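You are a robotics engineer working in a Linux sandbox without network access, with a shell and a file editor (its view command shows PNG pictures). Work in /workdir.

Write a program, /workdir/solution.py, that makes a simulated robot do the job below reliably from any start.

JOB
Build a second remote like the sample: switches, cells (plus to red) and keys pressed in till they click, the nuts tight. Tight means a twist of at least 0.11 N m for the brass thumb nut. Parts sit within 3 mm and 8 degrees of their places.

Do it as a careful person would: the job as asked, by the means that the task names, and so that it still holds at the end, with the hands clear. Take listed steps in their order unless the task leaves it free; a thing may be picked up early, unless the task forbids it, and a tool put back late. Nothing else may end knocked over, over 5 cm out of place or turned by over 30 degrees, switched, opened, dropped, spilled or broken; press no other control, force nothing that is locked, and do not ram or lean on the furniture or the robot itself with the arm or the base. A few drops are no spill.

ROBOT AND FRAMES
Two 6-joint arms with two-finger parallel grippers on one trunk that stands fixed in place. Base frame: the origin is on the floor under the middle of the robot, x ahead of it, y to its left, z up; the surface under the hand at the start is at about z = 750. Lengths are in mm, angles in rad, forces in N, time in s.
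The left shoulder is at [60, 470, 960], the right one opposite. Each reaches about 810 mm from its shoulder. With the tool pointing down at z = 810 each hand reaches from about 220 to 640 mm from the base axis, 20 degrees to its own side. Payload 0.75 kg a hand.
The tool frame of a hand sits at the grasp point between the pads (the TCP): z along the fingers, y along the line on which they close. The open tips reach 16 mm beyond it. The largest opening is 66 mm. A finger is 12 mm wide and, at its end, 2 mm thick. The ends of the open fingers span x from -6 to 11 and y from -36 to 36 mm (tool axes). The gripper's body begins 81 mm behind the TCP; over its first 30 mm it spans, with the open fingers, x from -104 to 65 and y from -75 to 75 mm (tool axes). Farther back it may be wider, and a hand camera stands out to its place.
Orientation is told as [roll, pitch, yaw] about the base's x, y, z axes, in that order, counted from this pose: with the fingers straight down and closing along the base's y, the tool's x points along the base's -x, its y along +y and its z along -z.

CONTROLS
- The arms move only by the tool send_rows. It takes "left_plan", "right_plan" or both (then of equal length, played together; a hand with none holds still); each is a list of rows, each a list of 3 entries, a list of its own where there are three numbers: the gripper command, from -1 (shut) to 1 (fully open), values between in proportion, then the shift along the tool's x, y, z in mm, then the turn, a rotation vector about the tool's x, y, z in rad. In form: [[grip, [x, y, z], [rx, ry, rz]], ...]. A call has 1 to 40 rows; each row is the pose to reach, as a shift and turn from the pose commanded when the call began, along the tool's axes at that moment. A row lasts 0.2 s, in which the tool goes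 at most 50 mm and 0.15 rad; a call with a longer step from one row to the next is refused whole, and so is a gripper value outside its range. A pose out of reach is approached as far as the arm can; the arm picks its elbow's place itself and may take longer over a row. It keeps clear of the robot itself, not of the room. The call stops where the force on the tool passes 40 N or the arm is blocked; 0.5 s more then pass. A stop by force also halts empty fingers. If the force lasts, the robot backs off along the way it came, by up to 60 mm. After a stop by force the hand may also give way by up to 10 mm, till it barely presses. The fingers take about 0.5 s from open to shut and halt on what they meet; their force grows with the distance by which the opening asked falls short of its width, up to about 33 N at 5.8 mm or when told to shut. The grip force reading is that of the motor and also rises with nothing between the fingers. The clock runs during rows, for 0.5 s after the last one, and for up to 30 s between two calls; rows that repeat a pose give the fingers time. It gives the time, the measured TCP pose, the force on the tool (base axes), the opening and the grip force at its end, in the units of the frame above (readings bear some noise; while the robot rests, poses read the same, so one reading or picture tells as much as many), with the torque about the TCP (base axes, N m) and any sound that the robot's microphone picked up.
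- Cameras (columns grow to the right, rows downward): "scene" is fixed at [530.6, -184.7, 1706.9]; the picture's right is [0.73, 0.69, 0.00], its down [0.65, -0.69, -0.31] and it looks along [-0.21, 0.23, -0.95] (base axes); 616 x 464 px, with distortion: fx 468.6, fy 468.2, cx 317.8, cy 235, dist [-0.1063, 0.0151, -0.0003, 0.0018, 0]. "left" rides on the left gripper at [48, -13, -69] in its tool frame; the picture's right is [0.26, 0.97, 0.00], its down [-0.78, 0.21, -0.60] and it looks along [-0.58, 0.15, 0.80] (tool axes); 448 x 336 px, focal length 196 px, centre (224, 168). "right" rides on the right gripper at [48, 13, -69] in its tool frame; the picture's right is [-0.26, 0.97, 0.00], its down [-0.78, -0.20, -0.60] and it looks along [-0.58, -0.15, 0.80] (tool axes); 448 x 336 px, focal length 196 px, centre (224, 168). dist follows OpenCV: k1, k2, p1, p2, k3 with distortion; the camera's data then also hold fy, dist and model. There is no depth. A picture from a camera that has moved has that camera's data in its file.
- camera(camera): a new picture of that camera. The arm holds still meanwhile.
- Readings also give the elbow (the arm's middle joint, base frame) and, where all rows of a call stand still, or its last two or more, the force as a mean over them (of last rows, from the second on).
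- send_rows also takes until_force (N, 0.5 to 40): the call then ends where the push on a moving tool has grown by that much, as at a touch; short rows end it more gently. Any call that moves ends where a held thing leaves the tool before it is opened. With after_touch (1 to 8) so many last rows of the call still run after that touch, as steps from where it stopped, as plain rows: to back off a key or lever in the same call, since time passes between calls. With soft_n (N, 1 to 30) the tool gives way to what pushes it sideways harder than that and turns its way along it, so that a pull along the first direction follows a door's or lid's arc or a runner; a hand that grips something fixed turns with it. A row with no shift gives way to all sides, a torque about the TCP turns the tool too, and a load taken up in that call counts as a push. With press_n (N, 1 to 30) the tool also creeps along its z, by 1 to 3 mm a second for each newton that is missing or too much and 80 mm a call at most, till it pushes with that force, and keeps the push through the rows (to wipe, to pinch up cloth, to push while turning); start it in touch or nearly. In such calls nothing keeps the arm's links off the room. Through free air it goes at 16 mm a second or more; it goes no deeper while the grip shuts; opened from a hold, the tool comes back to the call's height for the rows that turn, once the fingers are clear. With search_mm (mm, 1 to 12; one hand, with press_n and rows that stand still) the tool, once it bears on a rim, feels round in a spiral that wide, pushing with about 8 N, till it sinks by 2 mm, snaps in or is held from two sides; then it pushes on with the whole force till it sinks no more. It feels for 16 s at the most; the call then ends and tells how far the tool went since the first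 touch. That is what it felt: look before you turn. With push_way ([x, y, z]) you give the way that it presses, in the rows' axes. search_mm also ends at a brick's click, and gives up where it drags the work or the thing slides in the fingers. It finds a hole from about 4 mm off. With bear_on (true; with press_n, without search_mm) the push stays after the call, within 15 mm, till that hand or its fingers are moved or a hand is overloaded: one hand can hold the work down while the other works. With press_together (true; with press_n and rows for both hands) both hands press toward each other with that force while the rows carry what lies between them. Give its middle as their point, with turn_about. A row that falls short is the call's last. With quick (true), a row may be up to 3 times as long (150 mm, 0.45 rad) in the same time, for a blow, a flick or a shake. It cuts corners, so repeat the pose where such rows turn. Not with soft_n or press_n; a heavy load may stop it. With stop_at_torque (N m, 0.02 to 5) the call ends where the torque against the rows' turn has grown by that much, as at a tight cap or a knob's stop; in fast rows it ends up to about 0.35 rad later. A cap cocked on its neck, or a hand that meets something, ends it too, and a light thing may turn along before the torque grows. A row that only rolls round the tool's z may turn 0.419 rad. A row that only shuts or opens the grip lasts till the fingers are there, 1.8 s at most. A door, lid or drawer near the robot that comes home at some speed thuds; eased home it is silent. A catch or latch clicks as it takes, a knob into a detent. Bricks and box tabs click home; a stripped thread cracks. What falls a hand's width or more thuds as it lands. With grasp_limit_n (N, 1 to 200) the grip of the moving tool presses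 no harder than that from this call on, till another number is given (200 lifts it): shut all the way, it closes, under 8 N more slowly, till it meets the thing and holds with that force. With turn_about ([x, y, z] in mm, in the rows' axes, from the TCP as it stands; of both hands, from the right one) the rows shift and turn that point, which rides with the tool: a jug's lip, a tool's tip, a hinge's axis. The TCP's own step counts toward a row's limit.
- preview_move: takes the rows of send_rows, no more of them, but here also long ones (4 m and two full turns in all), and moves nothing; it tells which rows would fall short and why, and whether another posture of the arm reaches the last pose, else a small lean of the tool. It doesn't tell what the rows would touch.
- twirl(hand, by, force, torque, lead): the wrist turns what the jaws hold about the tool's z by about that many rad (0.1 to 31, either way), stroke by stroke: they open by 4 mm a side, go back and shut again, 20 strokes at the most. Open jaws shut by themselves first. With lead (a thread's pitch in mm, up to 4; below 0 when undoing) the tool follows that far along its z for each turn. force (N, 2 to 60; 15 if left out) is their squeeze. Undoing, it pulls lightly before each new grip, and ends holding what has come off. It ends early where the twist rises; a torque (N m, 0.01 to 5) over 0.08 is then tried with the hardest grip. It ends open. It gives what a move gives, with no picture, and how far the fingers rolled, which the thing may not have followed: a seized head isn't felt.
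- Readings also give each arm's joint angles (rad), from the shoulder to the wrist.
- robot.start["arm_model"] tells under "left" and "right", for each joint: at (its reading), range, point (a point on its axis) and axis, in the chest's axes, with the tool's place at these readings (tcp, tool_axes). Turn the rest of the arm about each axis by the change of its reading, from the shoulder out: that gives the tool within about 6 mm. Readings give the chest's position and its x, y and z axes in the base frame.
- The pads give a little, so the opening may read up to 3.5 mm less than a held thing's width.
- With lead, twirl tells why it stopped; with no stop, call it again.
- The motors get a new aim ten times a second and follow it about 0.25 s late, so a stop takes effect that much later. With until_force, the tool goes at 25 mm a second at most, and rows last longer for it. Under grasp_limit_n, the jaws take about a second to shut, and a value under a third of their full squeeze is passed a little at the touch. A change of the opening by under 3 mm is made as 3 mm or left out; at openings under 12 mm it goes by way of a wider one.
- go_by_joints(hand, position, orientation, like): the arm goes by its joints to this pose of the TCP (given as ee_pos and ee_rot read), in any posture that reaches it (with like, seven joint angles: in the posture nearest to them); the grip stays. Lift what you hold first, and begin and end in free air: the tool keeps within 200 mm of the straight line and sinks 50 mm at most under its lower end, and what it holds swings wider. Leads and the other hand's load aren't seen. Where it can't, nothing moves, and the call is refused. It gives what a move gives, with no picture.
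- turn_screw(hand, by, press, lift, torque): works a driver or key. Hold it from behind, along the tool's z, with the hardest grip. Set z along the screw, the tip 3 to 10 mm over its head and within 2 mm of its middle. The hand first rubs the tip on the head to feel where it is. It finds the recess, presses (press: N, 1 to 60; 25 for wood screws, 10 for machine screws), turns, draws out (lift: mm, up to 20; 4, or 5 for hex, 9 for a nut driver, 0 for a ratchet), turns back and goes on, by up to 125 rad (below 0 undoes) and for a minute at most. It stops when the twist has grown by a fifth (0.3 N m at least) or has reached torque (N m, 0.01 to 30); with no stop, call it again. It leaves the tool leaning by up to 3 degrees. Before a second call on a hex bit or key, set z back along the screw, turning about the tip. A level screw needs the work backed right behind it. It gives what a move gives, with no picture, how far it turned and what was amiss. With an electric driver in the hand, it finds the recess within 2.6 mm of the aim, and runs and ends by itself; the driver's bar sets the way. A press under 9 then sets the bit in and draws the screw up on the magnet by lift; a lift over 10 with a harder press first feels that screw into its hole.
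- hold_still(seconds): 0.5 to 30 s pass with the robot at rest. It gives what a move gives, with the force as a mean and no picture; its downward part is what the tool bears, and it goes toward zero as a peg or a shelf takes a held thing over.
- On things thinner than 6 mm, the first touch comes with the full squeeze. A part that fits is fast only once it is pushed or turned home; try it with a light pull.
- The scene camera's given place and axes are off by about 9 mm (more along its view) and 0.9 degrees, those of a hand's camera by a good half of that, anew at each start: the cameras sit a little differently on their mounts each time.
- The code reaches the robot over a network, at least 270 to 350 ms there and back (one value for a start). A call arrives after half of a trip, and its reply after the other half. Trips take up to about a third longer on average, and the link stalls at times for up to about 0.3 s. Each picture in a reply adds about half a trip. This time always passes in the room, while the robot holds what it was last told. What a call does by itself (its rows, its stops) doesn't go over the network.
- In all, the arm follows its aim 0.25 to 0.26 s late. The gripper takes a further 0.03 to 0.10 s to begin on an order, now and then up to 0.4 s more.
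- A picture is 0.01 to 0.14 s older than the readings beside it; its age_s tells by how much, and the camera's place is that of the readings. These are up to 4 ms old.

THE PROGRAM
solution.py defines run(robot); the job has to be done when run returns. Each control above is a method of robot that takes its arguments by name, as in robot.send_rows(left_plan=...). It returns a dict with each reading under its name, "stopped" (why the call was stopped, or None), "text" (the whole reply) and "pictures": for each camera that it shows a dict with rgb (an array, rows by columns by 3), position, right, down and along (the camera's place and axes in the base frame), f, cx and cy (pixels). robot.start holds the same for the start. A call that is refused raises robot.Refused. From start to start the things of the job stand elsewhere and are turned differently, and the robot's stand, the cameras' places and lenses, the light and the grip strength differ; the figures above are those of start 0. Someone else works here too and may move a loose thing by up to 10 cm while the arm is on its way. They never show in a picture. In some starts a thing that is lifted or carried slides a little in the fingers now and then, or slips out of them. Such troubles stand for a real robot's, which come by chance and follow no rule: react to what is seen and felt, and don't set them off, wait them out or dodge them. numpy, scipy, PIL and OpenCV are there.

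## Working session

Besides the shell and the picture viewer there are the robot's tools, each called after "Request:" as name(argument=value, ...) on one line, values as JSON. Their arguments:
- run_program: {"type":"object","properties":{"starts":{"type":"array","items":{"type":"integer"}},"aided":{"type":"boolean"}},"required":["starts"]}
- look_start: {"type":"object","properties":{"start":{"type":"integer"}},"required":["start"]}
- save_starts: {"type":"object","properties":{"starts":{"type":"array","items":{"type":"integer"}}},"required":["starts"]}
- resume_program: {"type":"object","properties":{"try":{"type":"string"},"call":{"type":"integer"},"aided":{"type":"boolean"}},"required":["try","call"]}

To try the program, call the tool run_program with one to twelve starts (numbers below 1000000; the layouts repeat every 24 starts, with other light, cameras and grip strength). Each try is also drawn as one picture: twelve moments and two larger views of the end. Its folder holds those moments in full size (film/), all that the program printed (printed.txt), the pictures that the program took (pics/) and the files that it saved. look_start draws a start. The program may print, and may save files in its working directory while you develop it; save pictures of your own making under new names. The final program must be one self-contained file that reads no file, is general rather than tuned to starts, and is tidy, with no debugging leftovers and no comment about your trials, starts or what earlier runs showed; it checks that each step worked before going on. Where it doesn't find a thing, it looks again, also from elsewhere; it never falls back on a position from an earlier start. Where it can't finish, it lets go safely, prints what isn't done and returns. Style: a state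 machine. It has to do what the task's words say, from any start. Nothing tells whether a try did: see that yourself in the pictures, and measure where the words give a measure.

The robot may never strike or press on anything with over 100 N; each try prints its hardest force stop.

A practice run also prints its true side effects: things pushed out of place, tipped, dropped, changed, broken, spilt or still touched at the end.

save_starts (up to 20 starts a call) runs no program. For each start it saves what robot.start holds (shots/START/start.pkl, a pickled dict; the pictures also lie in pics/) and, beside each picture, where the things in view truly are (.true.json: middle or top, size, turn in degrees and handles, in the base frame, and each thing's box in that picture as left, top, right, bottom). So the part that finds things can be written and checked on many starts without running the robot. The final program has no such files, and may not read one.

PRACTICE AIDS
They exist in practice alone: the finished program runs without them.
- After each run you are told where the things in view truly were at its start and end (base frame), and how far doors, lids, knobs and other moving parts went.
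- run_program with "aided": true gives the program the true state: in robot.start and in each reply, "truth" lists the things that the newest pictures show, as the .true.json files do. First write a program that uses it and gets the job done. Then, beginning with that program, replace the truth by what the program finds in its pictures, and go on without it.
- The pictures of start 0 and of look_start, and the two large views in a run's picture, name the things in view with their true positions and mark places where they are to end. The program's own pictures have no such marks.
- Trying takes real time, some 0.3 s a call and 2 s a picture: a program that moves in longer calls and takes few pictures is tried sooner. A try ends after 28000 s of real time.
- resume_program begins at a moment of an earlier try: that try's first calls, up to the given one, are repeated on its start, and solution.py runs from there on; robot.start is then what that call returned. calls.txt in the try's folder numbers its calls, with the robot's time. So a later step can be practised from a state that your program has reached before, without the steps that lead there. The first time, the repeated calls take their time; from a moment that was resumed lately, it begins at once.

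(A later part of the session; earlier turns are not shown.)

```bash
cd /workdir; cat src/10_base.py src/20_arm.py src/60_hand.py
```

```text
"""Builds a second remote like the sample.

Lengths are in mm, angles in rad and forces in N. Poses are 4 x 4 matrices in the frame of the
project board: the origin is the middle of its top, y runs along it and z points up. A step is a
small change of a pose: a shift, then a turn about the pose's own origin, both in board axes.
"""
import itertools
from collections import Counter

import cv2
import numpy as np
from scipy.linalg import block_diag
from scipy.spatial import ConvexHull
from scipy.spatial.transform import Rotation


# ---------------------------------------------------------------------------- geometry

X, Y, Z = np.eye(3)


class Setback(Exception):
    """A step did not work."""


def unit(vector):
    return vector / (np.linalg.norm(vector, axis=-1, keepdims=True) + 1e-12)


def spin(vector):
    """The rotation matrices of rotation vectors."""
    vector = np.array(vector, float)
    return Rotation.from_rotvec(vector.reshape(-1, 3)).as_matrix().reshape(vector.shape + (3,))


def spin_of(axes):
    return Rotation.from_matrix(axes).as_rotvec()


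def frame(position=(0, 0, 0), axes=np.eye(3)):
    position, axes = np.asarray(position, float), np.asarray(axes, float)
    pose = np.zeros(np.broadcast_shapes(position.shape[:-1], axes.shape[:-2]) + (4, 4))
    pose[..., :3, :3], pose[..., :3, 3], pose[..., 3, 3] = axes, position, 1
    return pose


def inverse(pose):
    axes = np.swapaxes(pose[..., :3, :3], -1, -2)
    return frame(-(axes @ pose[..., :3, 3:])[..., 0], axes)


def carry(pose, points):
    """Points given in the pose's own frame, seen from outside."""
    return np.asarray(points, float) @ np.swapaxes(pose[..., :3, :3], -1, -2) + pose[..., None, :3, 3]


def shifted(pose, shift):
    return frame(pose[..., :3, 3] + shift, pose[..., :3, :3])


def stepped(pose, step):
    return frame(pose[:3, 3] + step[:3], spin(step[3:]) @ pose[:3, :3])


def step_between(start, end):
    return np.r_[end[:3, 3] - start[:3, 3], spin_of(end[:3, :3] @ start[:3, :3].T)]


def spread(shift, turn):
    """The covariance of a step with these standard deviations."""
    return np.diag(np.r_[np.ones(3) * shift, np.ones(3) * turn] ** 2)


def box(x, y, z):
    return np.array(list(itertools.product(x, y, z)), float)


def drum(radius, low, high, sides=20):
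    """The corners of a round piece about the z axis."""
    angles = np.arange(sides) * 2 * np.pi / sides
    return np.array([(radius * np.cos(a), radius * np.sin(a), z) for z in (low, high) for a in angles])


def robust_solve(slopes, offsets, weights, prior, prior_step, scales):
    """The step that best explains the offsets (px), ignoring strays, and its covariance."""
    known = np.linalg.inv(prior)
    step = np.zeros(len(prior))
    for scale in scales:
        trust = weights / (1 + ((offsets - slopes @ step) / scale) ** 2) ** 2 / np.maximum(scale, .6) ** 2
        covariance = np.linalg.inv(slopes.T @ (slopes * trust[:, None]) + known)
        step = covariance @ (slopes.T @ (trust * offsets) + known @ prior_step)
    return step, covariance


# ---------------------------------------------------------------------------- the arms

POINT_DOWN = np.diag([-1., 1., -1.])
JOINT_LOW = np.array([-1.6, -1.2, .45, -2.0, .35, -2.9])
JOINT_HIGH = np.array([2.0, 1.17, 2.9, 2.0, 2.1, 2.9])
UPPER_ARM, FOREARM, HAND = np.array([59.55, 0, 300]), 300., 200.
TIP = np.array([4.8, 0, 16])                    # middle of the finger tips, in the tool frame
WIDEST = 66.
STIFFNESS = np.array([43, 265, 227, 100, 100, 30]) * 1000.     # of the joints, in N mm per rad


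def shoulder(side):
    return np.array([60., 470. * side, 960.])


def chain(side, joints):
    """The joints' points and axes and the tool's pose, in the base frame."""
    turns = spin(np.array([-side * Z, Y, Y, -side * Z, Y, -side * Z]) * joints[:, None])
    links = list(itertools.accumulate(turns, np.matmul))
    elbow = shoulder(side) + links[1] @ UPPER_ARM
    wrist = elbow + FOREARM * links[2][:, 2]
    points = np.array([shoulder(side)] * 2 + [elbow] + [wrist] * 3)
    axes = np.array([-side * Z, links[1][:, 1], links[2][:, 1],
                     -side * links[3][:, 2], links[4][:, 1], -side * links[5][:, 2]])
    return points, axes, frame(wrist + HAND * links[5][:, 2], links[5])


def jacobian(side, joints):
    points, axes, tool = chain(side, joints)
    return np.vstack([np.cross(axes, tool[:3, 3] - points).T, axes.T])


def joints_at(side, tool):
    """The joint angles for tool poses in the base frame; a stretched elbow where out of reach."""
    wrist = tool[..., :3, 3] - HAND * tool[..., :3, 2] - shoulder(side)
    upper, crook = np.linalg.norm(UPPER_ARM), np.arctan2(UPPER_ARM[0], UPPER_ARM[2])
    bend = np.arccos(np.clip(((wrist ** 2).sum(-1) - upper ** 2 - FOREARM ** 2) / (2 * upper * FOREARM), -1, 1))
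    heading = np.arctan2(wrist[..., 1], wrist[..., 0])
    lean = (np.arctan2(np.hypot(wrist[..., 0], wrist[..., 1]), wrist[..., 2]) - crook
            - np.arctan2(FOREARM * np.sin(bend), upper + FOREARM * np.cos(bend)))
    rest = spin(-(lean + bend + crook)[..., None] * Y) @ spin(-heading[..., None] * Z) @ tool[..., :3, :3]
    return np.stack([-side * heading, lean, bend + crook,
                     -side * np.arctan2(rest[..., 1, 2], rest[..., 0, 2]),
                     np.arccos(np.clip(rest[..., 2, 2], -1, 1)),
                     -side * np.arctan2(rest[..., 2, 1], -rest[..., 2, 0])], -1)


def friction_band(side, joints):
    """Where each joint rests from its command: the middle and half the width of that band."""
    lever = -jacobian(side, joints)[2] / 500
    middle = np.array([0, 26.2 * lever[1], 6.2, 15.9 * lever[3], 13.5 * lever[4], -1])
    half = np.array([3., 6.5 + 14.5 * lever[1], 7.5, 2., 4., 2.5])
    return middle / 1000, half / 1000


class Calibration:
    """A Kalman filter for where the tool truly is on the board, given the joints as read.

    Its state: the board's place and turn in the base frame (4), each joint's offset, sag and
    gain (18), and a remainder that holds only near the posture of the last picture (6).
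    """
    REMAINDER = spread(.7, .003)

    def __init__(self, side, board, doubt):
        self.side = side
        self.state = np.r_[board, np.zeros(24)]
        joint_doubt = np.r_[[.02] * 3, [.05] * 3, [.01] * 6, [.005] * 6]
        self.covariance = np.diag(np.r_[doubt, joint_doubt, np.sqrt(np.diag(self.REMAINDER))] ** 2)
        self.posture = np.full(6, 9.)

    @property
    def board(self):
        return frame(self.state[:3], spin(self.state[3] * Z))

    def terms(self, joints):
        points, axes, tool = chain(self.side, joints)
        lever = np.cross(axes, points - tool[:3, 3] + 110 * tool[:3, 2])[:, 2] / 300
        return np.hstack([np.eye(6), np.diag(lever), np.diag(joints - [.7, 0, 1.7, 0, 1.2, 0])])

    def nearness(self, joints):
        return np.exp(-((joints - self.posture) ** 2).sum() / .3)

    def tool(self, joints):
        true_joints = joints + self.terms(joints) @ self.state[4:22]
        pose = inverse(self.board) @ chain(self.side, true_joints)[2]
        return stepped(pose, self.nearness(joints) * self.state[22:])

    def rough_joints(self, tool):
        return joints_at(self.side, self.board @ tool) - self.state[4:10]

    def joints(self, tool):
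        aim = joints = self.rough_joints(tool)
        for _ in range(3):
            miss = aim - self.rough_joints(self.tool(joints))
            joints = joints + (miss + np.pi) % (2 * np.pi) - np.pi
        return joints

    def expect(self, joints):
        """The tool's pose and its covariance, before a picture is taken."""
        near = self.nearness(joints)
        fade = np.r_[np.ones(22), np.full(6, near)]
        self.state *= fade
        self.covariance *= np.outer(fade, fade)
        self.covariance[22:, 22:] += (1 - near ** 2) * self.REMAINDER + spread(.2, .001)
        self.posture = joints
        tool = self.tool(joints)
        to_board = np.kron(np.eye(2), self.board[:3, :3].T)
        self.slopes = np.c_[-to_board[:, :3], -np.r_[np.cross(Z, tool[:3, 3]), Z],
                            to_board @ jacobian(self.side, joints) @ self.terms(joints), np.eye(6)]
        return tool, self.slopes @ self.covariance @ self.slopes.T

    def learn(self, step, covariance):
        """Takes in what the picture made of the expected pose."""
        expected = self.slopes @ self.covariance @ self.slopes.T
        gain = self.covariance @ self.slopes.T @ np.linalg.inv(expected)
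        self.state += gain @ step
        self.covariance -= gain @ (expected - covariance) @ gain.T


class Arm:
    """Moves one arm, allowing for the sag and the friction of its joints."""

    def __init__(self, robot, name):
        self.robot, self.name = robot, name
        self.side = 1 if name == "left" else -1
        self.calibration = None
        self.grip = WIDEST
        self.heard = ""
        self.load = np.zeros((0, 3))            # the corners of the part that it holds, in the tool frame
        self.take_in(robot.start)
        self.reset_command()
        along = unit(np.array([-.577, .153 * self.side, .802]))
        down = unit(np.cross(along, [.258 * self.side, .966, 0]))
        self.mount = frame([47.8, -12.7 * self.side, -69.6], np.c_[np.cross(down, along), down, along])

    def take_in(self, reply):
        self.reply = reply
        self.heard += str(reply.get("heard", ""))
        axes = Rotation.from_euler("xyz", reply[self.name + "_ee_rot"]).as_matrix() @ POINT_DOWN
        self.joints = joints_at(self.side, frame(reply[self.name + "_ee_pos"], axes))
        self.opening, self.squeeze = reply[self.name + "_grip_width"], reply[self.name + "_grasp_force"]
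        self.force = np.array(reply.get(self.name + "_mean force", reply[self.name + "_ft_force"]))
        self.twist = -axes[:, 2] @ reply[self.name + "_ft_torque"]      # N m against a turn about the tool's z

    @property
    def tool(self):
        return self.calibration.tool(self.joints)

    @property
    def clicked(self):
        """Whether the part that it took last has clicked in, and has not been pulled out again."""
        return self.heard.rfind("snap") > self.heard.rfind("pop")

    def send(self, commands, grips=None, **options):
        """Plays joint commands, one a row, with more rows put in where a step is too long."""
        poses, openings = [], []
        for joints, grip in zip(commands, np.broadcast_to(self.grip if grips is None else grips, len(commands))):
            last = poses[-1] if poses else self.command
            step = step_between(last, chain(self.side, joints)[2])
            only_rolls = np.linalg.norm(np.r_[step[:3], np.cross(step[3:], last[:3, 2])]) < 1e-6
            count = 1 + int(max(np.linalg.norm(step[:3]) / 49, np.linalg.norm(step[3:]) / (.41 if only_rolls else .148)))
            poses += [stepped(last, step * (k + 1) / count) for k in range(count)]
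            openings += [grip] * count
        for first in range(0, len(poses), 40):
            relative = inverse(self.command) @ np.array(poses[first:first + 40])
            rows = [[float(2 * grip / WIDEST - 1), pose[:3, 3].tolist(), spin_of(pose[:3, :3]).tolist()]
                    for pose, grip in zip(relative, openings[first:])]
            self.take_in(self.robot.send_rows(**{self.name + "_plan": rows}, **options))
            self.command, self.grip = poses[first + len(rows) - 1], openings[first + len(rows) - 1]
            if self.reply["stopped"]:
                self.reset_command()
                if "now the measured one" in self.reply["stopped"]:
                    self.command = chain(self.side, self.joints)[2]
                raise Setback(f"the {self.name} arm was {self.reply['stopped']}")
            if "out of reach" in self.reply["text"]:
                self.reset_command()

    def reset_command(self, share=1.):
        """Shifts the pose believed to be commanded toward the one that the joints' rest points to."""
        resting = chain(self.side, self.joints - friction_band(self.side, self.joints)[0])[2]
        self.command = resting if share == 1 else stepped(self.command, share * step_between(self.command, resting))
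        self.trust = 1 if share == 1 else self.trust + 1

    def follow(self, path, grip=None):
        """Draws the joints along a path through free air."""
        self.send(self.leading(path), grip)
        self.reset_command(max(1 / (self.trust + .5), .25))

    def leading(self, path):
        """The commands that draw the joints along a path and then leave them at rest there."""
        commands, lead = [], np.zeros(6)
        for before, joints in zip([self.joints] + list(path), path):
            middle, half = friction_band(self.side, joints)
            lead = np.clip(lead + (joints - before) / .0015, -1, 1)
            commands.append(joints - middle + lead * half)
        return commands + [commands[-1]] * 2 + [path[-1] - middle]

    def line(self, start, goal, pace):
        step = step_between(start, goal)
        count = 1 + int(max(np.linalg.norm(step[:3]) / pace, np.linalg.norm(step[3:]) / .1))
        return [self.calibration.joints(stepped(start, step * (k + 1) / count)) for k in range(count)]

    def move(self, goal, pace=10., grip=None):
        """Goes straight to a pose, pace mm a row."""
        self.follow(self.line(self.tool, goal, pace), grip)

    def miss(self, goal):
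        """How far the load, or else the finger tips, are along each axis from where they would be at the goal."""
        points = self.load if len(self.load) else [TIP]
        return np.abs(carry(goal, points) - carry(self.tool, points)).max(0)

    def settle(self, goal, tolerance):
        """Goes to the pose again till it is near enough, asking a little less each time."""
        for attempt in range(6):
            if (self.miss(goal) < np.multiply(tolerance, 1 + .2 * attempt)).all():
                break
            self.move(goal)

    def set_grip(self, opening, rows=1, **options):
        self.send([joints_at(self.side, self.command)] * rows, opening, **options)

    def lower(self, *goals, pace=2.):
        """Goes straight from pose to pose; what is in the way is pressed lightly, as the joints are soft."""
        self.send(self.leading([joints for start, goal in zip((self.tool,) + goals, goals)
                                for joints in self.line(start, goal, pace)])[:-1])

    def tip_slopes(self):
        """The finger tips' step for a turn of each joint."""
        slopes = np.kron(np.eye(2), self.calibration.board[:3, :3].T) @ jacobian(self.side, self.joints)
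        slopes[:3] += np.cross(slopes[3:].T, self.tool[:3, :3] @ TIP).T
        return slopes

    def pressing(self, force):
        """The command with which the tips press straight down where they are."""
        middle, half = friction_band(self.side, self.joints)
        levers = -self.tip_slopes()[2]
        return self.joints - middle + levers * force / STIFFNESS + .7 * half * np.clip(levers * force / 300, -1, 1)

    def press(self, force, aside=(0, 0)):
        self.send([self.pressing(force) + np.linalg.solve(self.tip_slopes(), np.r_[aside, 0, 0, 0, 0])] * 2)

    def relax(self):
        """Takes all push off the joints, and brings the tool back down if it springs up."""
        pressed = self.tool
        self.send([self.pressing(0)])
        if self.tool[2, 3] > pressed[2, 3] + 4:
            self.reset_command()
            self.lower(shifted(pressed, 2 * Z))

    def roll(self, turn, pace):
        """Turns the wrist alone, clockwise as seen from behind, pace rad a row at the most."""
        turns = np.linspace(0, turn, 2 + int(abs(turn) / pace))[1:]
        self.send(joints_at(self.side, self.command) - np.outer(turns, self.side * np.eye(6)[5]))


# ---------------------------------------------------------------------------- room to move

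HAND_BODY = np.vstack([box(np.linspace(-104, 65, 9), np.linspace(-75, 75, 8), [-81]), box((36, 60), (-20, 0, 20), [-62]),
                       box((-25, 0, 28), (-55, -30, 30, 55), [-48])])
FINGER_POINTS = np.array([(-1.2 - .35 * back + share * (12 + .53 * back), side * (.1 * back + outer * (2.2 + .31 * back)),
                           16 - back) for side in (-1, 1) for back in (0, 4, 9, 15, 22, 30, 40, 52)
                          for share in (0, .33, .67, 1) for outer in (0, 1)])
FINGER_SPREAD = np.repeat([-Y / 2, Y / 2], len(FINGER_POINTS) // 2, 0)
CLUTTER = 35.                                   # the height allowed for whatever lies well off the board
# The robot keeps these balls of the hand (middle, radius) off its stand and off the arm's foot.
HAND_BALLS = np.array([(-99, 0, -114, 41), (2, 41, -84, 55), (2, -41, -84, 55), (64, 0, -79, 24), (2, 36, -44, 51),
                       (2, -36, -44, 51), (2, 36, 2, 33), (2, -36, 2, 33), (0, 0, -165, 60)], float)
STAND_EDGE, STAND_TOP, FOOT_RADIUS = 166., 830., 84.


class Relief:
    """The height of the table and of all that stands on it, in cells of 1 mm."""
    CORNER = np.array([-330, -640])

    def __init__(self, pieces, clearings=()):
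        x, y = np.ogrid[self.CORNER[0]:-self.CORNER[0], self.CORNER[1]:-self.CORNER[1]]
        cluttered = np.uint8((x > BOARD[0] + 55) | (np.abs(y) > BOARD[1] + 55) & (x > -BOARD[0] - 55))
        for place in clearings:
            cv2.circle(cluttered, np.int32(place[:2] - self.CORNER)[::-1], 55, 0, -1)
        self.height = np.where(cluttered, np.float32(CLUTTER), np.float32(TABLE))
        self.height[(np.abs(x) < BOARD[0] - 1) & (np.abs(y) < BOARD[1] - 1)] = 0
        for corners in sorted(pieces, key=lambda corners: corners[:, 2].max()):
            hull = cv2.convexHull(np.int32(8 * (corners[:, :2] - self.CORNER))[:, ::-1].copy())
            cv2.fillConvexPoly(self.height, hull, float(corners[:, 2].max()), shift=3)
        self.widened = {}

    def under(self, points):
        return points[..., 2] - self.gaps(points, 0)

    def gaps(self, points, margin):
        """How high the points are over everything within a margin of them."""
        if margin not in self.widened:
            disc = cv2.getStructuringElement(cv2.MORPH_ELLIPSE, (2 * margin + 1, 2 * margin + 1))
            self.widened[margin] = cv2.dilate(self.height, disc)
        cells = np.clip(np.rint(points[..., :2]).astype(int) - self.CORNER, 0, -2 * self.CORNER - 1)
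        return points[..., 2] - self.widened[margin][cells[..., 0], cells[..., 1]]

    def room(self, tools, opening, margin=1):
        """By how much the hand could sink from these poses before it is too near to something."""
        fingers = FINGER_POINTS + np.multiply.outer(opening, FINGER_SPREAD)
        return np.minimum(self.gaps(carry(tools, fingers), margin).min(-1) - 1,
                          self.gaps(carry(tools, HAND_BODY), 11 + margin).min(-1) - 7)


# ---------------------------------------------------------------------------- a hand with its camera

def tool_axes(yaw, lean):
    """Pointing down, with the camera's side raised by the lean and the whole turned by the yaw."""
    return spin(np.multiply.outer(yaw, Z)) @ spin(np.multiply.outer(lean, Y)) @ POINT_DOWN


class Hand(Arm):
    """An arm that knows from its camera's pictures where it is on the board."""
    LEVEL_VIEW = .64                            # the lean at which the camera looks straight down
    PARKED = np.array([0, -.1, 1.55, 0, 1.7, 0])

    def leeway(self, tools):
        """How much nearer the hand may come to the robot's stand and to its own arm's foot."""
        x, y, z = np.moveaxis(carry(self.calibration.board @ tools, HAND_BALLS[:, :3]), -1, 0)
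        stand = np.hypot(np.maximum(x - STAND_EDGE, 0), np.maximum(z - STAND_TOP, 0))
        foot = np.hypot(x - shoulder(self.side)[0], y - shoulder(self.side)[1]) - FOOT_RADIUS
        return (np.minimum(stand, foot) - HAND_BALLS[:, 3]).min(-1)

    def strain(self, tools):
        """A cost for coming near the joints' limits or the robot; infinite if out of reach."""
        joints = self.calibration.rough_joints(tools)
        spare = np.minimum(np.minimum(joints - JOINT_LOW, JOINT_HIGH - joints).min(-1), self.leeway(tools) / 60)
        return np.where(spare > 0, np.maximum(.8 - 4 * spare, 0) + .02 * np.abs(joints[..., 5]), np.inf)

    def reaches(self, tools):
        return np.isfinite(self.strain(tools))

    def upright(self, place, roll):
        """The tool pose that points straight down at a place, with the wrist at this angle."""
        joints = self.calibration.joints(frame(place, tool_axes(-.8 * self.side, 0)))
        return self.calibration.tool(np.r_[joints[:5], self.side * roll])

    def stretch(self, places):
        """How far these places are from the shoulder."""
        return np.linalg.norm(places - carry(inverse(self.calibration.board), [shoulder(self.side)])[0], axis=-1)

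    def elbow_bend(self, places):
        """The elbow's angle with the tool pointing straight down at these places."""
        return self.calibration.rough_joints(frame(places, POINT_DOWN))[..., 2] + self.calibration.state[6]

    def travel(self, goal, relief, grip=None, headroom=18.):
        """Goes to a pose by turning the joints evenly, rising over what is in the way."""
        start = self.tool
        tools = np.array([self.calibration.tool(joints)
                          for joints in np.linspace(self.joints, self.calibration.joints(goal), 40)])
        room = relief.room(tools, max(self.grip, grip or 0), 10)
        if len(self.load):
            room = np.minimum(room, relief.gaps(carry(tools, self.load), 10).min(-1))
        level = (tools[:, 2, 3] + headroom - room)[room < headroom].max(initial=-np.inf)
        tools[:, 2, 3] = np.maximum(tools[:, 2, 3], level)
        tools[1:-1, :3, 3] += np.outer(np.maximum(10 - self.leeway(tools[1:-1]), 0), [1.3, 0, .7])
        steps = np.array([step_between(*pair) for pair in zip(tools, tools[1:])])
        progress = np.cumsum(np.maximum(np.linalg.norm(steps[:, :3], axis=1) / 40,
                                        np.linalg.norm(steps[:, 3:], axis=1) / .12))
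        path = [self.calibration.joints(tool) for tool in tools[1:][np.diff(np.ceil(progress), append=1e9) > 0]]
        if level > start[2, 3] + 2:
            rise = self.line(start, tools[0], 25)
            path = rise + rise[-1:] + path
        if level > goal[2, 3] + 2:
            path += path[-1:] + self.line(tools[-1], goal, 20)
        self.follow(path, grip)

    def snap(self):
        reply = self.robot.camera(camera=self.name)
        self.heard += str(reply.get("heard", ""))
        return reply["pictures"][self.name], self.joints, self.grip if not len(self.load) else self.opening

    def blinkered(self, picture, pose, opening):
        """A view in which what the fingers hide is marked."""
        view = View(picture, self.mount)
        for piece, side in itertools.product(FINGER, (-1, 1)):
            view.cover(on_finger(piece, side, opening))
        view.pose = pose
        return view

    def place(self, shot, case=None, firsts=(np.zeros(6),)):
        """Turns a picture into a view with a true pose, and learns from it about the arm and the case."""
        picture, joints, opening = shot
        tool, doubt = self.calibration.expect(joints)
        view = self.blinkered(picture, tool @ self.mount, opening)
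        free = view.free.copy()
        if len(self.load):
            view.cover(carry(tool, self.load), 6)
        balance(view)
        fit = max((place_camera(view, self.mount, tool, doubt, case, first) for first in firsts),
                  key=lambda fit: sum(fit[2]))
        if case and case.lies_under(tool[:3, 3], 5):
            pushed = place_camera(view, self.mount, tool, doubt, case, np.zeros(6), 7.)
            fit = pushed if pushed[2][1] > 1.4 * fit[2][1] + 15 else fit
        step, covariance, (view.board_marks, view.case_marks) = fit
        view.pose = stepped(tool, step[:6]) @ self.mount
        if case and label_share([view], level_stepped(case.pose, step[6:]), 200) < .25:
            case.lost = True
            return self.place(shot)
        if view.board_marks + view.case_marks >= 40:
            self.calibration.learn(step[:6], covariance[:6, :6])
        if view.case_marks >= 25:
            case.pose, case.doubt = level_stepped(case.pose, step[6:]), covariance[6:, 6:]
            case.unsettle(.6)
        view.pose, view.free = self.calibration.tool(joints) @ self.mount, free
        balance(view)
        return view

    def look(self, case=None):
        return self.place(self.snap(), case)

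    def camera_at(self, places, axes):
        """The tool poses that put the camera at these places."""
        return frame(places - axes @ self.mount[:3, 3], axes)

    def effort(self, tools):
        """A measure of how far the joints have to turn to these poses; infinite if out of reach."""
        turns = np.abs(self.calibration.rough_joints(tools) - self.joints) * [2, 2, 2, 1, 1, .6]
        return np.where(self.reaches(tools), turns.max(-1), np.inf)

    def sees(self, tools, points):
        """For each tool pose, which of the points the camera shows clear of the open fingers."""
        view = self.blinkered(self.robot.start["pictures"][self.name], np.eye(4), WIDEST)
        view.free = cv2.erode(view.free, np.ones((25, 25)), borderValue=0)
        return view.shows(view.project(carry(inverse(tools @ self.mount), points)))

    def vantage(self, place, relief, taken=(), distance=125., axis=np.zeros(3)):
        """A pose that shows a place from near by, from another side than the views taken and along an axis."""
        axes = tool_axes(*box(np.arange(-3, 3.1, .25), (-.75, -.5, -.25, 0, .25), [0]).T[:2])
        ways = axes @ self.mount[:3, :3] @ unit(np.array([0, -.42, 1]))
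        tools = self.camera_at(place - distance * ways, axes)
        tools = shifted(tools, np.maximum(12 - relief.room(tools, WIDEST, 10), 0)[:, None] * -ways / -ways[:, 2:])
        apart = [np.linalg.norm(ways - unit(place - view.position), axis=1) for view in taken]
        cost = (.4 * self.effort(tools) - 3 * np.min([np.full(len(ways), .7)] + apart, 0)
                + np.linalg.norm((tools @ self.mount)[:, :3, 3] - place, axis=1) / 50
                + 4 * np.maximum(ways[:, 2] + .75, 0) - 5 * np.minimum(np.abs(ways @ axis), .7))
        if not np.isfinite(cost.min()):
            raise Setback(f"the {self.name} hand cannot get a view of the place")
        return tools[cost.argmin()]

    def calibrate(self, board, relief):
        """Finds the camera's place on the hand and the hand's place over its own end of the board."""
        self.calibration = Calibration(self.side, board, [15, 25, 3, .025])
        shots = []
        for along, opening in ((345, 66), (290, 50), (220, 36), (160, 66), (110, 24)):
            leans = np.tile(self.LEVEL_VIEW - np.arange(4) * .1, 2)
            yaws = np.repeat([0, np.pi], 4) - .21 * self.side
            tools = self.camera_at(np.c_[-50 * np.cos(yaws), np.full(8, along * self.side), np.full(8, 205)],
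                                   tool_axes(yaws, leans))
            effort = self.effort(tools) - 20 * leans
            if np.isfinite(effort.min()):
                self.travel(tools[effort.argmin()], relief, opening, 40)
                shots.append(self.snap())
        self.mount = fit_mount(self.mount, [(View(picture, self.mount), opening) for picture, _, opening in shots])
        firsts = np.pad(box(np.arange(-50, 51, 20), np.arange(-50, 51, 20), [0]), ((0, 0), (0, 3)))
        views = [self.place(shots[0], None, firsts)] + [self.place(shot) for shot in shots[1:]]
        if np.median([view.board_marks for view in views]) < 80:
            raise Setback(f"the {self.name} camera does not show the board's grid")

    def park(self, relief):
        """Draws back to its own side, out of the other arm's way."""
        self.travel(self.calibration.tool(self.PARKED), relief, headroom=40)


def survey_plan(hands, spots, wanted, height, chance):
    """For each hand, tool poses from which every spot is seen that many times."""
    low, high = spots.min(0) - 20, spots.max(0) + 20
    places = np.c_[chance.uniform(low[:2], high[:2], (2500, 2)), np.full(2500, height)]
    axes = tool_axes(chance.uniform(-np.pi, np.pi, 2500), chance.uniform(-.1, .6, 2500))
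    options = [(hand, tools[hand.reaches(tools)]) for hand in hands for tools in [hand.camera_at(places, axes)]]
    owners = np.concatenate([[hand.name] * len(tools) for hand, tools in options])
    tools = np.concatenate([tools for _, tools in options])
    cameras = np.concatenate([(tools @ hand.mount)[:, :3, 3] for hand, tools in options])
    seen = np.concatenate([hand.sees(tools, spots) for hand, tools in options])
    seen &= np.linalg.norm(cameras[:, None] - spots, axis=-1) < 1.28 * height
    need, chosen = np.full(len(spots), float(wanted)), []
    while (gain := seen @ np.maximum(need, 0) ** 2).max() > .012 * len(spots):
        chosen.append(gain.argmax())
        need -= seen[chosen[-1]]
        seen[np.linalg.norm(cameras - cameras[chosen[-1]], axis=1) < 30] = False
    return {hand: tools[chosen][owners[chosen] == hand.name] for hand in hands}
```

```bash
cd /workdir; cat src/70_plan.py src/75_bench.py
```

```text
# ---------------------------------------------------------------------------- planning grips

class Grips:
    """The ways to hold a shape: tool poses in its frame, in families that go round a closing axis.

    Each way is (closing axis, width, middle of the faces, their half sizes, cost), and each depth is
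    (how far the tips go beyond that middle, as a share of the half size, cost). The likes are the
    turns that leave the shape looking the same.
    """
    ANGLES = np.arange(72) * np.pi / 36

    def __init__(self, axis, order, ways, depths=((.2, 0.), (-.15, .15), (-.45, .6)), play=9.):
        self.play = play                        # how much wider than the part the fingers open, given room
        self.likes = frame(axes=spin(np.outer(np.arange(order) * 2 * np.pi / order, axis)))
        tools, widths, costs = [], [], []
        for (closing, width, middle, half, cost), (depth, extra) in itertools.product(ways, depths):
            first = np.roll(np.abs(closing), 1)
            along = np.outer(np.cos(self.ANGLES), first) + np.outer(np.sin(self.ANGLES), np.cross(closing, first))
            axes = np.stack([np.cross(closing, along), np.tile(closing, (72, 1)), along], -1)
            tips = middle + depth * along / np.abs(along / half).max(1, keepdims=True)
            tools.append(frame(tips - axes @ TIP, axes))
            widths += [width] * 72
            costs += [cost + extra] * 72
        self.tools, self.widths, self.costs = np.concatenate(tools), np.array(widths, float), np.array(costs)

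    def rate(self, hands, relief, poses, play, margin, lean_cost):
        """For each hand, pose and grip: its cost, and the like in which it is cheapest."""
        turned = poses[:, None] @ self.likes
        down = -turned[:, :, 2, :3] @ self.tools[:, :3, 2].T
        level = np.abs(turned[:, :, 2, :3] @ self.tools[:, :3, 1].T)
        pose, like, grip = np.nonzero((down > .62) & (level < .75))
        costs = np.full((len(hands),) + down.shape, np.inf, np.float32)
        for first in range(0, len(pose), 4000):
            index = pose[first:first + 4000], like[first:first + 4000], grip[first:first + 4000]
            tools = turned[index[:2]] @ self.tools[index[2]]
            room = relief.room(tools, np.minimum(self.widths[index[2]] + play, WIDEST), margin)
            cost = np.where(room > 0, lean_cost * (1 - down[index]) + level[index], np.inf)
            for number, hand in enumerate(hands):
                costs[(number,) + index] = cost + hand.strain(tools)
        return costs.min(2), costs.argmin(2)


GRIPS = {
    SWITCH: Grips(Z, 2, [(Y, 10, (0, 0, 0), (14, 5, 8), 0.), (X, 28, (0, 0, 0), (14, 5, 8), .25)]
                  + [(side * Z, 16, (9.5, 0, 0), (3, 5, 8), 2.5) for side in (-1, 1)]),
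    KEY: Grips(Z, 2, [(Y, 16, (0, 0, 1), (25, 8, 4.5), 0.), (X, 50, (0, 0, 2.5), (25, 8, 6), .25)]
               + [(side * Z, 15, (0, 0, -1.2), (5, 5, 8), 1.5) for side in (-1, 1)]),
    NUT: Grips(Z, 24, [(Y, 19.5, (0, 0, 2.5), (6, 10, 4.5), 0.)]
               + [(side * Z, 14, (0, 0, 0), (5, 5, 7), 2.5) for side in (-1, 1)]),
    CELL: Grips(X, 12, [(Y, 14, (0, 0, 0), (6, 7, 7), 0.)], ((.4, 0.), (.25, .3)), 5.),
    PLATE: Grips(Z, 1, [(side * Y, 56, (x, 0, -1.5), (6, 28, 5), abs(x) / 70)
                        for side in (-1, 1) for x in (-75, -52, -16, 0, 16, 52, 75)], ((.2, 0.), (-.3, .3))),
}
POST_GRIPS = Grips(Z, 24, [(Y, 12, (0, 0, 0), (6, 6, 4), 0.)])
TIGHT_PLAY = 4.5
STEEPEST_FIT = .89                              # the cosine of the tool's greatest lean at a seat


def rest_poses(shape, relief):
    """Poses at free spots of the board in which a part may be put down, to be taken anew."""
    spots = box(np.arange(-80, 81, 10), np.arange(-390, 391, 10), [0])
    offsets, radius = (box([0], (-64, -22, 22, 64), [0]), 32) if shape is PLATE else ([0 * X], int(shape.radius))
    free = [(relief.gaps(spots[:, None] + offsets, radius + margin) > -.5).all(1) for margin in (6, 14, 24)]
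    liking = np.where(free[0], np.sum(free, 0) - np.abs(spots[:, :2]) @ [.002, .001], 0)
    chosen = []
    while liking.max() > 0 and len(chosen) < 12:
        chosen.append(spots[liking.argmax()])
        liking[np.linalg.norm(spots - chosen[-1], axis=1) < 55] = 0
    turns = spin(np.arange(16)[:, None] * np.pi / 8 * Z)
    axes = {NUT: turns[:1], PLATE: turns[4:5], CELL: turns}.get(shape, turns[:8])
    if shape in (SWITCH, KEY, NUT):
        axes = np.concatenate([axes, turns @ shape.rests[1]])
    return dropped(shape, frame(np.reshape(chosen, (-1, 1, 3)), axes).reshape(-1, 4, 4))


class Plan:
    """The next move of a part: which hand takes it how, and in which pose it lets go of it.

    The seat is the number of the seat that this move reaches, or None if the part is put down on the way.
    """

    def __init__(self, hand, grip, width, play, goal, seat):
        self.hand, self.grip, self.width, self.play = hand, grip, width, play
        self.goal, self.seat = goal, seat


def plan_move(shape, pose, seats, hands, relief):
    """The first move of the cheapest way to bring a part to one of the seats, or None if there is no way."""
    grips = GRIPS[shape]
    wide, wide_like = grips.rate(hands, relief, pose[None], grips.play, 2, 2.)
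    tight, tight_like = grips.rate(hands, relief, pose[None], TIGHT_PLAY, 1, 2.)
    taking = np.minimum(wide, tight + .8)[:, 0] + grips.costs
    fitting, seat_like = grips.rate(hands, relief, seats, TIGHT_PLAY, 0, 12.)
    fitting[..., np.abs(grips.tools[:, 2, 2]) < STEEPEST_FIT] = np.inf
    onward = seating = fitting.min(1)
    if (taking + seating).min() > 1.6 and len(rests := rest_poses(shape, relief)):
        resting, rest_like = grips.rate(hands, relief, rests, grips.play, 3, 2.)
        families = resting.reshape(len(hands), len(rests), -1, 72)
        drops = np.arange(-4, 5) if shape in (SWITCH, KEY, NUT) else np.zeros(1, int)
        putting = np.array([np.roll(families, -drop, -1).reshape(resting.shape) + .04 * drop ** 2 for drop in drops])
        for _ in range(3):
            worth = (resting + grips.costs + onward[:, None]).min((0, 2))
            staging = putting.min(0) + worth[:, None] + 1.2
            onward = np.minimum(seating, staging.min(1))
    total = taking + onward
    if not np.isfinite(total.min()):
        return None
    hand, grip = np.unravel_index(total.argmin(), total.shape)
    is_wide = wide[hand, 0, grip] <= tight[hand, 0, grip] + .8
    held = grips.likes[(wide_like if is_wide else tight_like)[hand, 0, grip]] @ grips.tools[grip]
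    seat = fitting[hand, :, grip].argmin() if onward[hand, grip] == seating[hand, grip] else None
    if seat is not None:
        goal = seats[seat] @ grips.likes[seat_like[hand, seat, grip]] @ grips.tools[grip] @ inverse(held)
    else:
        rest = staging[hand, :, grip].argmin()
        near = grip - grip % 72 + (grip + drops[putting[:, hand, rest, grip].argmin()]) % 72
        goal = dropped(shape, rests[rest] @ grips.likes[rest_like[hand, rest, near]] @ grips.tools[near] @ inverse(held))
    return Plan(hands[hand], held, grips.widths[grip], grips.play if is_wide else TIGHT_PLAY, goal, seat)


def plan_rest(shape, held, hand, opening, relief):
    """The pose in which to put down a part that lies like this in the hand, or None if there is no room."""
    poses = (rest_poses(shape, relief)[:, None] @ GRIPS[shape].likes).reshape(-1, 4, 4)
    tools = poses @ inverse(held)
    poses, tools = poses[tools[:, 2, 2] < -.6], tools[tools[:, 2, 2] < -.6]
    cost = (hand.strain(tools) + 2 * tools[:, 2, 2] + .3 * np.minimum(hand.effort(tools), 9)
            + np.maximum(-relief.room(tools, opening, 3), 0))
    return poses[cost.argmin()] if np.isfinite(cost.min(initial=np.inf)) else None


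def plan_drag(grips, handles, case, goal, hands, relief):
    """How to draw the case to a goal by one of its handles: the hand, its pose on the case and the grip's width."""
    costs, likes = grips.rate(hands, relief, case @ handles, grips.play, 1, 6.)
    held = handles[:, None] @ grips.likes[likes] @ grips.tools
    costs = costs + grips.costs + [hand.strain(goal @ tools) for hand, tools in zip(hands, held)]
    if not np.isfinite(costs.min()):
        raise Setback("no hand can draw the case along")
    hand, handle, grip = np.unravel_index(costs.argmin(), costs.shape)
    return hands[hand], held[hand, handle, grip], grips.widths[grip]


def squeezed(found, planned):
    """How a part lies in the fingers once they have shut: centred on them and square to them."""
    held = frame(found[:3, 3], spin(spin_of(found[:3, :3] @ planned[:3, :3].T)[1] * Y) @ planned[:3, :3])
    held[1, 3] = planned[1, 3]
    return held


def nearest_like(shape, pose):
    likes = GRIPS[shape].likes
    return likes[(likes[:, :3, :3] * pose[:3, :3]).sum((1, 2)).argmax()]


# ---------------------------------------------------------------------------- what stands on the bench

def place_at(x, y, z, turn=0.):
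    return frame([x, y, z], spin(turn * Z))


SWITCH_SEATS = [place_at(x, y, CASE_FLOOR + 8) for y in SOCKET_Y for x in SOCKET_X]
CELL_SEATS = [place_at(HOLDER_X, y + .9, CASE_FLOOR + 7.6, -np.pi / 2) for y in HOLDER_Y]
PLATE_SEAT = place_at(PLATE_X, 0, POST_TOP + 2.5, np.pi / 2)
KEY_SEATS = [place_at(PLATE_X, y, POST_TOP + 9) for y in SOCKET_Y]
NUT_SEATS = [place_at(PLATE_X, y, POST_TOP + 12.3) for y in POST_Y]
POSTS = np.array([place_at(PLATE_X, y, POST_TOP - 7) for y in POST_Y])
CASE_PIECES = ([box((-55, 55), (-92, 92), [CASE_FLOOR])] + CASE_WALLS
               + [box((x - 16, x + 16), (y - 7, y + 7), [SOCKET_RIM]) for x in SOCKET_X for y in SOCKET_Y]
               + [corners * [1.8, 1, 1] - [.8 * HOLDER_X, 0, 0] for corners, _ in CASE_LABELS]
               + [drum(radius, 0, top) + [PLATE_X, y, 0] for y in POST_Y for radius, top in ((6.5, POST_TOP), (4, STUD_TOP))])
SAMPLE_PIECES = [box((-57, 57), (-94, 94), [26]), box((-14, 46), (-90, 90), [50])]
# What a part lies on or between at first, in its own frame.
RESTS = {PLATE: [box((x - 5, x + 5), (-35, 35), [-2.5]) for x in (-33, 33)],
         CELL: [box((-16, 16), (y - 2, y + 2), [-3.1]) for y in (-9.2, 9.2)]}
BENCH_SPOTS = box(np.linspace(-135, 140, 12), np.linspace(-445, 420, 36), [0])


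class Part:
    def __init__(self, shape, colour, pose):
        self.shape, self.colour, self.pose = shape, colour, pose
        self.layer = LAYERS[colour]
        self.seat = None                        # its pose in the case, once it is fitted
        self.setbacks = self.misses = 0
        self.doubt = 0.                         # above 0 while it may be a mere shadow
        self.polarity = 0.                      # for a cell: how clearly its plus end is known to lie toward +x

    @property
    def place(self):
        return self.pose[:3, 3]

    @property
    def corners(self):
        return carry(self.pose, self.shape.corners)

    def orient(self, views):
        """Turns a cell's pose the right way round; its ends can be told apart only off the case."""
        pose = levelled(self.pose, self.pose[:3, 0])
        evidence = self.polarity + plus_evidence(views, pose) * (pose[2, 3] < CASE_FLOOR)
        self.pose, self.polarity = levelled(pose, np.copysign(1, evidence) * pose[:3, 0]), min(abs(evidence), 1.5)

    def likeness(self, views):
        return mean_likeness(self.shape, self.layer, views, self.pose[None])[0]


def spots_round(place):
    """The spots to which a part may have rolled or been moved."""
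    spots = np.r_[place[:2], 0] + box(*[np.arange(-125, 126, 25)] * 2, [0])
    return spots[(np.linalg.norm(spots[:, :2] - place[:2], axis=1) < 130) & (spots[:, 0] > BENCH_SPOTS[:, 0].min())]


def plain_background(view, case):
    """The pixels in which the clear plate lies before the board or before a switch, not before the case."""
    plain = ~hull_mask(view.project(carry(case, CASE_BASE * 1.03)), view.free.shape)
    for seat in SWITCH_SEATS:
        plain |= hull_mask(view.project(carry(case @ seat, box((-13, 13), (-4, 4), (0, 7.5)))), view.free.shape)
    return plain


class Mosaic:
    """The bench from straight above, pieced together from views; it keeps track of what is accounted for."""
    CELL, LOW, HIGH = 2., np.array([-150, -560]), np.array([220, 560])

    def __init__(self, views, ground):
        cells = np.moveaxis(np.mgrid[self.LOW[0]:self.HIGH[0]:self.CELL, self.LOW[1]:self.HIGH[1]:self.CELL], 0, -1)
        self.points = np.dstack([cells, blurred(np.float32(ground(np.dstack([cells, cells[..., 0]]))), 4) + 6])
        at_end = np.abs(np.abs(cells[..., 1]) - BOARD[1]) < 14
        stack = []
        for view in views:
            pixels = view.project(self.points)
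            seen = view.shows(pixels) & (np.linalg.norm(self.points - view.position, axis=-1) < 290)
            seen = cv2.erode(np.uint8(seen), np.ones((5, 5))) > 0
            across, along = np.abs(np.gradient(blurred(view.sample(view.layer("shade"), pixels), .5)))
            edges = np.minimum(np.where(at_end, across * (np.abs(cells[..., 0]) < BOARD[0] - 10), along), .16) * seen
            spots = cv2.dilate(np.clip(np.maximum(view.layer("rivet"), view.layer("button")), 0, 1), np.ones((11, 11)))
            detail = blurred(np.float32(edges), 2.6) / .07 + view.sample(spots, pixels)
            layers = np.dstack([view.sample(view.rgb / view.white, pixels), detail])
            stack.append(np.float16(np.where(seen[..., None], layers, 99)))
            view.layers.clear()
        stack = np.sort(stack, 0)
        count = (stack[..., :1] < 99).sum(0, keepdims=True)
        middle = sum(np.take_along_axis(stack, index // 2, 0)[0] for index in (np.maximum(count - 1, 0), count)) / 2
        self.seen = count[0, ..., 0] > 0
        self.colours, self.detail = np.float32(middle[..., :3]), np.float32(middle[..., 3])
        self.open = np.uint8(self.seen)

    def close(self, corners, margin):
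        """Takes the ground under a convex piece for accounted for."""
        hull = cv2.convexHull(np.int32((corners[:, :2] - self.LOW) / self.CELL + .5)[:, ::-1].copy())
        cv2.fillConvexPoly(self.open, hull, 0)
        cv2.polylines(self.open, [hull], True, 0, int(2 * margin / self.CELL + 1))

    def mask(self, colour):
        return np.float32(is_colour(self.colours, colour) & (self.open > 0))

    def oblong(self, half):
        """The pose of the best pale green oblong of this size, or None."""
        pattern = oblong_pattern(np.array(half), self.CELL)
        size = int(np.hypot(*pattern.shape)) | 1
        evidence = self.mask("pale green") + .6 * sum(self.mask(colour) for colour in KEY_COLOURS[:3] + ("orange",))
        best = .3 * pattern[pattern > 0].sum(), None
        for turn in range(0, 180, 2):
            warp = cv2.getRotationMatrix2D((np.array(pattern.shape[::-1]) - 1) / 2, turn, 1)
            warp[:, 2] += (size - np.array(pattern.shape[::-1])) / 2
            turned = cv2.warpAffine(pattern, warp, (size, size))
            _, score, _, (column, row) = cv2.minMaxLoc(cv2.filter2D(evidence, -1, turned, borderType=cv2.BORDER_CONSTANT))
            if score > best[0]:
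                best = score, place_at(*self.points[row, column, :2], 0, np.radians(turn))
        return best[1]

    def blob(self, colour, handicap):
        """The middle of the best patch of this colour, or None."""
        evidence = self.mask(colour)
        if colour == "black":
            evidence *= np.minimum(self.detail + terrain(self.points) / -TABLE * .5, 1.5) / 1.2
        _, height, _, (column, row) = cv2.minMaxLoc(blurred(evidence, 3) * self.open * (1 - handicap))
        return self.points[row, column] if height > .3 else None


def fit_case(views, pose):
    """Fits a case to the views, either way round; None if its labels do not show."""
    fits = []
    for turn in (0, np.pi):
        fitted = pose @ place_at(0, 0, 0, turn)
        for margin in (6, 4, 2, 2):
            rows = np.vstack([case_marks(view, fitted, [CASE_BASE], fitted[:3, 3], margin) for view in views])[:, 6:]
            step, _ = robust_solve(rows[:, :3], rows[:, 3], rows[:, 4], np.diag([25, 25, .01]), np.zeros(3), (3, 2, 1))
            fitted = level_stepped(fitted, step)
        fits.append(fitted)
    return next((Case(pose) for pose in fits if label_share(views, pose) > .6), None)


def key_order(views, case):
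    """The colours of the keys on a case, and how well they show."""
    tops = [carry(case.pose @ seat, box(np.arange(-18, 19, 4), (-3, 0, 3), [6])) for seat in KEY_SEATS]
    shares = [{colour: colour_share(views_of(views, top.mean(0), 10) or views, top, colour) for colour in KEY_COLOURS}
              for top in tops]
    return max(((order, np.mean([share[colour] for share, colour in zip(shares, order)]))
                for order in itertools.permutations(KEY_COLOURS)), key=lambda fit: fit[1])


class Bench:
    """What is known of the case, the sample and the parts."""

    def __init__(self):
        self.case = self.sample = self.order = None
        self.parts, self.clutter = [], []
        self.haunts = []                        # where parts that are missing were last seen
        self.leniency = 0.                      # how much less of a likeness will do, while a part stays missing

    def lose(self, part):
        if part in self.parts:
            self.parts.remove(part)
            self.haunts += [] if part.doubt else [part.place]

    def knows(self, place, but=None):
        return any(np.linalg.norm(place - part.place) < 8 for part in self.parts if part is not but)

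    def remoteness(self, points):
        """A handicap for what lies well off the board, among things that are no part of the job."""
        off_board = (np.abs(points[..., :2] - [10, 0]) - BOARD - 30).max(-1)
        off_haunts = [np.maximum(np.linalg.norm((points - haunt)[..., :2], axis=-1) - 100, 7) for haunt in self.haunts]
        return np.clip(np.min([off_board] + off_haunts, 0) / 50, 0, .45)

    def pieces(self):
        """The pieces of the case and of what is fitted to it."""
        fitted = [part for part in self.parts if part.seat is not None]
        for part in fitted:
            part.pose = self.case.pose @ part.seat
        return [carry(self.case.pose, piece) for piece in CASE_PIECES if self.case] + [part.corners for part in fitted]

    def relief(self, without=None):
        if not (self.case and self.sample):
            return Relief([box((-150, 150), (-460, 460), [62])])
        loose = [part for part in self.parts if part.seat is None]
        return Relief(self.pieces() + self.surroundings(without), [part.place for part in loose])

    def surroundings(self, without=None):
        """The pieces of all that stands round the case."""
        return (self.clutter + [carry(self.sample.pose, piece) for piece in SAMPLE_PIECES]
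                + [part.corners for part in self.parts if part.seat is None and part is not without and not part.doubt])

    def stands(self):
        """The poses on the board to which the case can be drawn without meeting anything, and how far off they are."""
        shifts = box(np.arange(-48, 49, 4), np.arange(-72, 73, 4), [0])
        base = carry(self.case.pose, box(np.linspace(-55, 55, 12), np.linspace(-92, 92, 20), [0]))
        relief = Relief(self.surroundings())
        blocked = [(np.abs(relief.gaps(base + share * shifts[:, None], 4)) > .5).sum(1) for share in (0, .5, 1)]
        shifts = shifts[np.maximum(blocked[1], blocked[2]) <= blocked[0]]
        return shifted(self.case.pose, shifts), np.linalg.norm(shifts, axis=1)

    def match(self, shape, colour, views, place, span):
        """The part of this kind that best fits the views near a place, and its likeness."""
        ground = Relief(self.pieces()).under if self.case.lies_under(place, 5) else terrain
        pose, score = match(shape, LAYERS[colour], views, place, span, ground)
        if shape is PLATE:                      # it goes on the way round that it lies
            pose = pose @ frame(axes=spin(np.pi * Z * (pose[:3, 0] @ self.case.pose[:3, 1] < 0)))
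            pose = pose @ frame(axes=spin(np.pi * X * (pose[2, 2] < 0)))
        return Part(shape, colour, pose), score

    def find_cases(self, views):
        """Finds the case and the sample anew, unless the views agree with where they were."""
        known = [case for case in (self.case, self.sample)
                 if case and not case.lost and not label_share(views, case.pose) < .55]
        mosaic = Mosaic(views, terrain)
        for case in known:
            mosaic.close(carry(case.pose, CASE_BASE), 2)
        for _ in range(4):
            if len(known) == 2 or (pose := mosaic.oblong(CASE_BASE.max(0)[:2])) is None:
                break
            mosaic.close(carry(pose, CASE_BASE), 2)
            if found := fit_case(views, pose):
                order, share = key_order(views, found)
                if self.case in known or (self.sample not in known and share > .4):
                    self.sample, self.order = found, self.order or order
                else:
                    found.solids = self.case.solids if self.case else found.solids
                    self.case = found
                known.append(found)
        if self.case not in known or self.sample not in known:
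            raise Setback("the case and the sample are not both in sight")

    def take_stock(self, views, kinds, at_work):
        """Finds the case, the sample and the loose parts of these kinds (shape, colour) that the views show."""
        self.find_cases(views)
        mosaic = Mosaic(views, Relief(self.pieces()).under)
        mosaic.close(carry(self.sample.pose, CASE_BASE), 12)
        for part in list(self.parts):
            near = views_of(views, part.place, 15)
            if part.seat is None and part is not at_work and len(near) > 1 and (part.doubt or part.likeness(near) < .3):
                self.lose(part)
            else:
                mosaic.close(part.corners, 4)
        loose = [(part.shape, part.colour) for part in self.parts if part.seat is None and not part.doubt]
        missing = Counter(kinds) - Counter(loose)
        for colour in sorted({colour for _, colour in missing}, key=lambda colour: (colour == "black", colour)):
            finds = sorted(self.candidates(views, mosaic, colour, {shape for shape, of in kinds if of == colour}),
                           key=lambda find: -find[1])
            for part, score in finds:
                if missing[part.shape, colour] > 0 and score > .45 - self.leniency:
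                    part.doubt = max(.7 - score, 0) * (colour == "black")
                    missing[part.shape, colour] -= not part.doubt
                    if part.shape is CELL:
                        part.pose = levelled(part.pose, part.pose[:3, 0])
                    self.parts.append(part)
                    self.clutter += [carry(laid_flat(part.shape, part.pose), rest) for rest in RESTS.get(part.shape, [])]
        if not +missing:
            self.haunts = []

    def candidates(self, views, mosaic, colour, shapes):
        if colour == "pale green":
            opened = mosaic.open.copy()
            mosaic.close(carry(self.case.pose, CASE_BASE), 2)
            pose, mosaic.open = mosaic.oblong(PLATE.corners.max(0)[:2]), opened
            if pose is not None and (near := views_of(views, pose[:3, 3], 60)):
                yield self.match(PLATE, colour, near, pose[:3, 3], 3)
            return
        handicap = self.remoteness(mosaic.points)
        for _ in range(14):
            if (place := mosaic.blob(colour, handicap)) is None:
                return
            mosaic.close(place + drum(5, 0, 0), 3)
            if near := views_of(views, place, 15):
                part, score = max((self.match(shape, colour, near, place, min(shape.radius / 2, 12)) for shape in shapes),
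                                  key=lambda find: find[1])
                score -= self.remoteness(part.place)
                if score > .45 - self.leniency and not self.knows(part.place):
                    mosaic.close(part.corners, 5)
                    yield part, score
```

```bash
cd /workdir; cat tmp/h34.py; cat tmp/st.py; cat tmp/calls.py; ls runs | tail -20; cat runs/024_start25/printed.txt | head -30; python3 tmp/st.py 024_start25 | head -50
```

```text
from dv import *
# h34.py RUN a b x y z : crops of the survey views round a place
run=sys.argv[1];L=load(run);a,b=int(sys.argv[2]),int(sys.argv[3]);V=looks(L,lambda d:a<d['n']<=b);ims=[]
for s in sys.argv[4:]:
    p=np.array(eval(s),float)
    for v in views_of(V,p,15)[:6]:
        im=big(v,3,.7);c=v.project(p[None])[0];dots(im,[c],3,(255,0,255),2);ims.append(crop(im,c,3,300,260))
from PIL import Image
while len(ims)%4: ims.append(ims[0]*0)
Image.fromarray(np.vstack([np.hstack(ims[i:i+4]) for i in range(0,len(ims),4)])).save('a.png')
# st.py RUN : state list
from dv import *
L=load(sys.argv[1]);a=int(sys.argv[2]) if sys.argv[2:] else 0;b=int(sys.argv[3]) if sys.argv[3:] else 1e9;o=[];n=0
for k,t,d in L:
    if k=='note' and t=='state':
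        n=d[0]
        if a<=n<=b:o.append(('\n' if d[1]=='choose' else '')+f'{d[0]}:{d[1]}')
    if k=='note' and t=='setback' and a<=n<=b:o.append(f'<{d[:60]}>')
print(' '.join(o))
from dv import *
# calls.py RUN a b : replies of calls a..b
L=load(sys.argv[1]);n=0;a,b=int(sys.argv[2]),int(sys.argv[3]);S=states(sys.argv[1])
j=thaw([s for s in S if s[0]<=a][-1][2]);h=j.hand;k=h.name
for e in L[1:]:
    if e[0]=='note':
        if a<=n<=b and e[1] in('state','setback'): print('   ',e[2])
        continue
    n+=1
    if a<=n<=b and e[0]!='camera':
        r=e[2];h.take_in(r);rows=e[1].get(k+'_plan',[])
        print(n,len(rows),'tip',carry(h.tool,[TIP])[0],'open %.1f grip %.0f'%(h.opening,r[k+'_grasp_force']),'asked',rows and round((rows[-1][0]+1)*33,1),'F',h.force,'tw %.2f'%h.twist,r.get('heard',''),r['stopped'] or '')
022_start3
022_start4
022_start5
022_start7
023_start102
023_start105
023_start106
023_start108
023_start112
023_start113
023_start116
023_start99
024_start102
024_start105
024_start106
024_start113
024_start116
024_start25
024_start26
024_start99
doubtful []
[133] poke: the cell does not click in
[233] poke: the cell does not click in
drag from [ 5.01 -1.35] to [ -2.99 -29.35]
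now [  0.37 -31.08] -0.05020452092516876
The remote is built.
0:set_up 21:survey 
84:choose 86:inspect 93:take 102:bring 104:aim 110:tilt_in 117:release 120:poke <poke: the cell does not click in> 133:recover 135:inspect 139:take 148:bring 150:aim 152:tilt_in 156:release 159:poke 168:record 
168:choose 169:inspect 176:take 183:put_down 190:inspect 195:take 207:bring 209:aim 211:tilt_in 218:release 221:poke <poke: the cell does not click in> 233:recover 235:inspect 240:take 248:bring 250:aim 253:tilt_in 260:release 263:poke 274:record 
274:choose 289:inspect 295:take 306:bring 308:aim 312:insert 314:release 317:check_plate 321:record 
321:choose 321:check_case 337:finish 338:report
```

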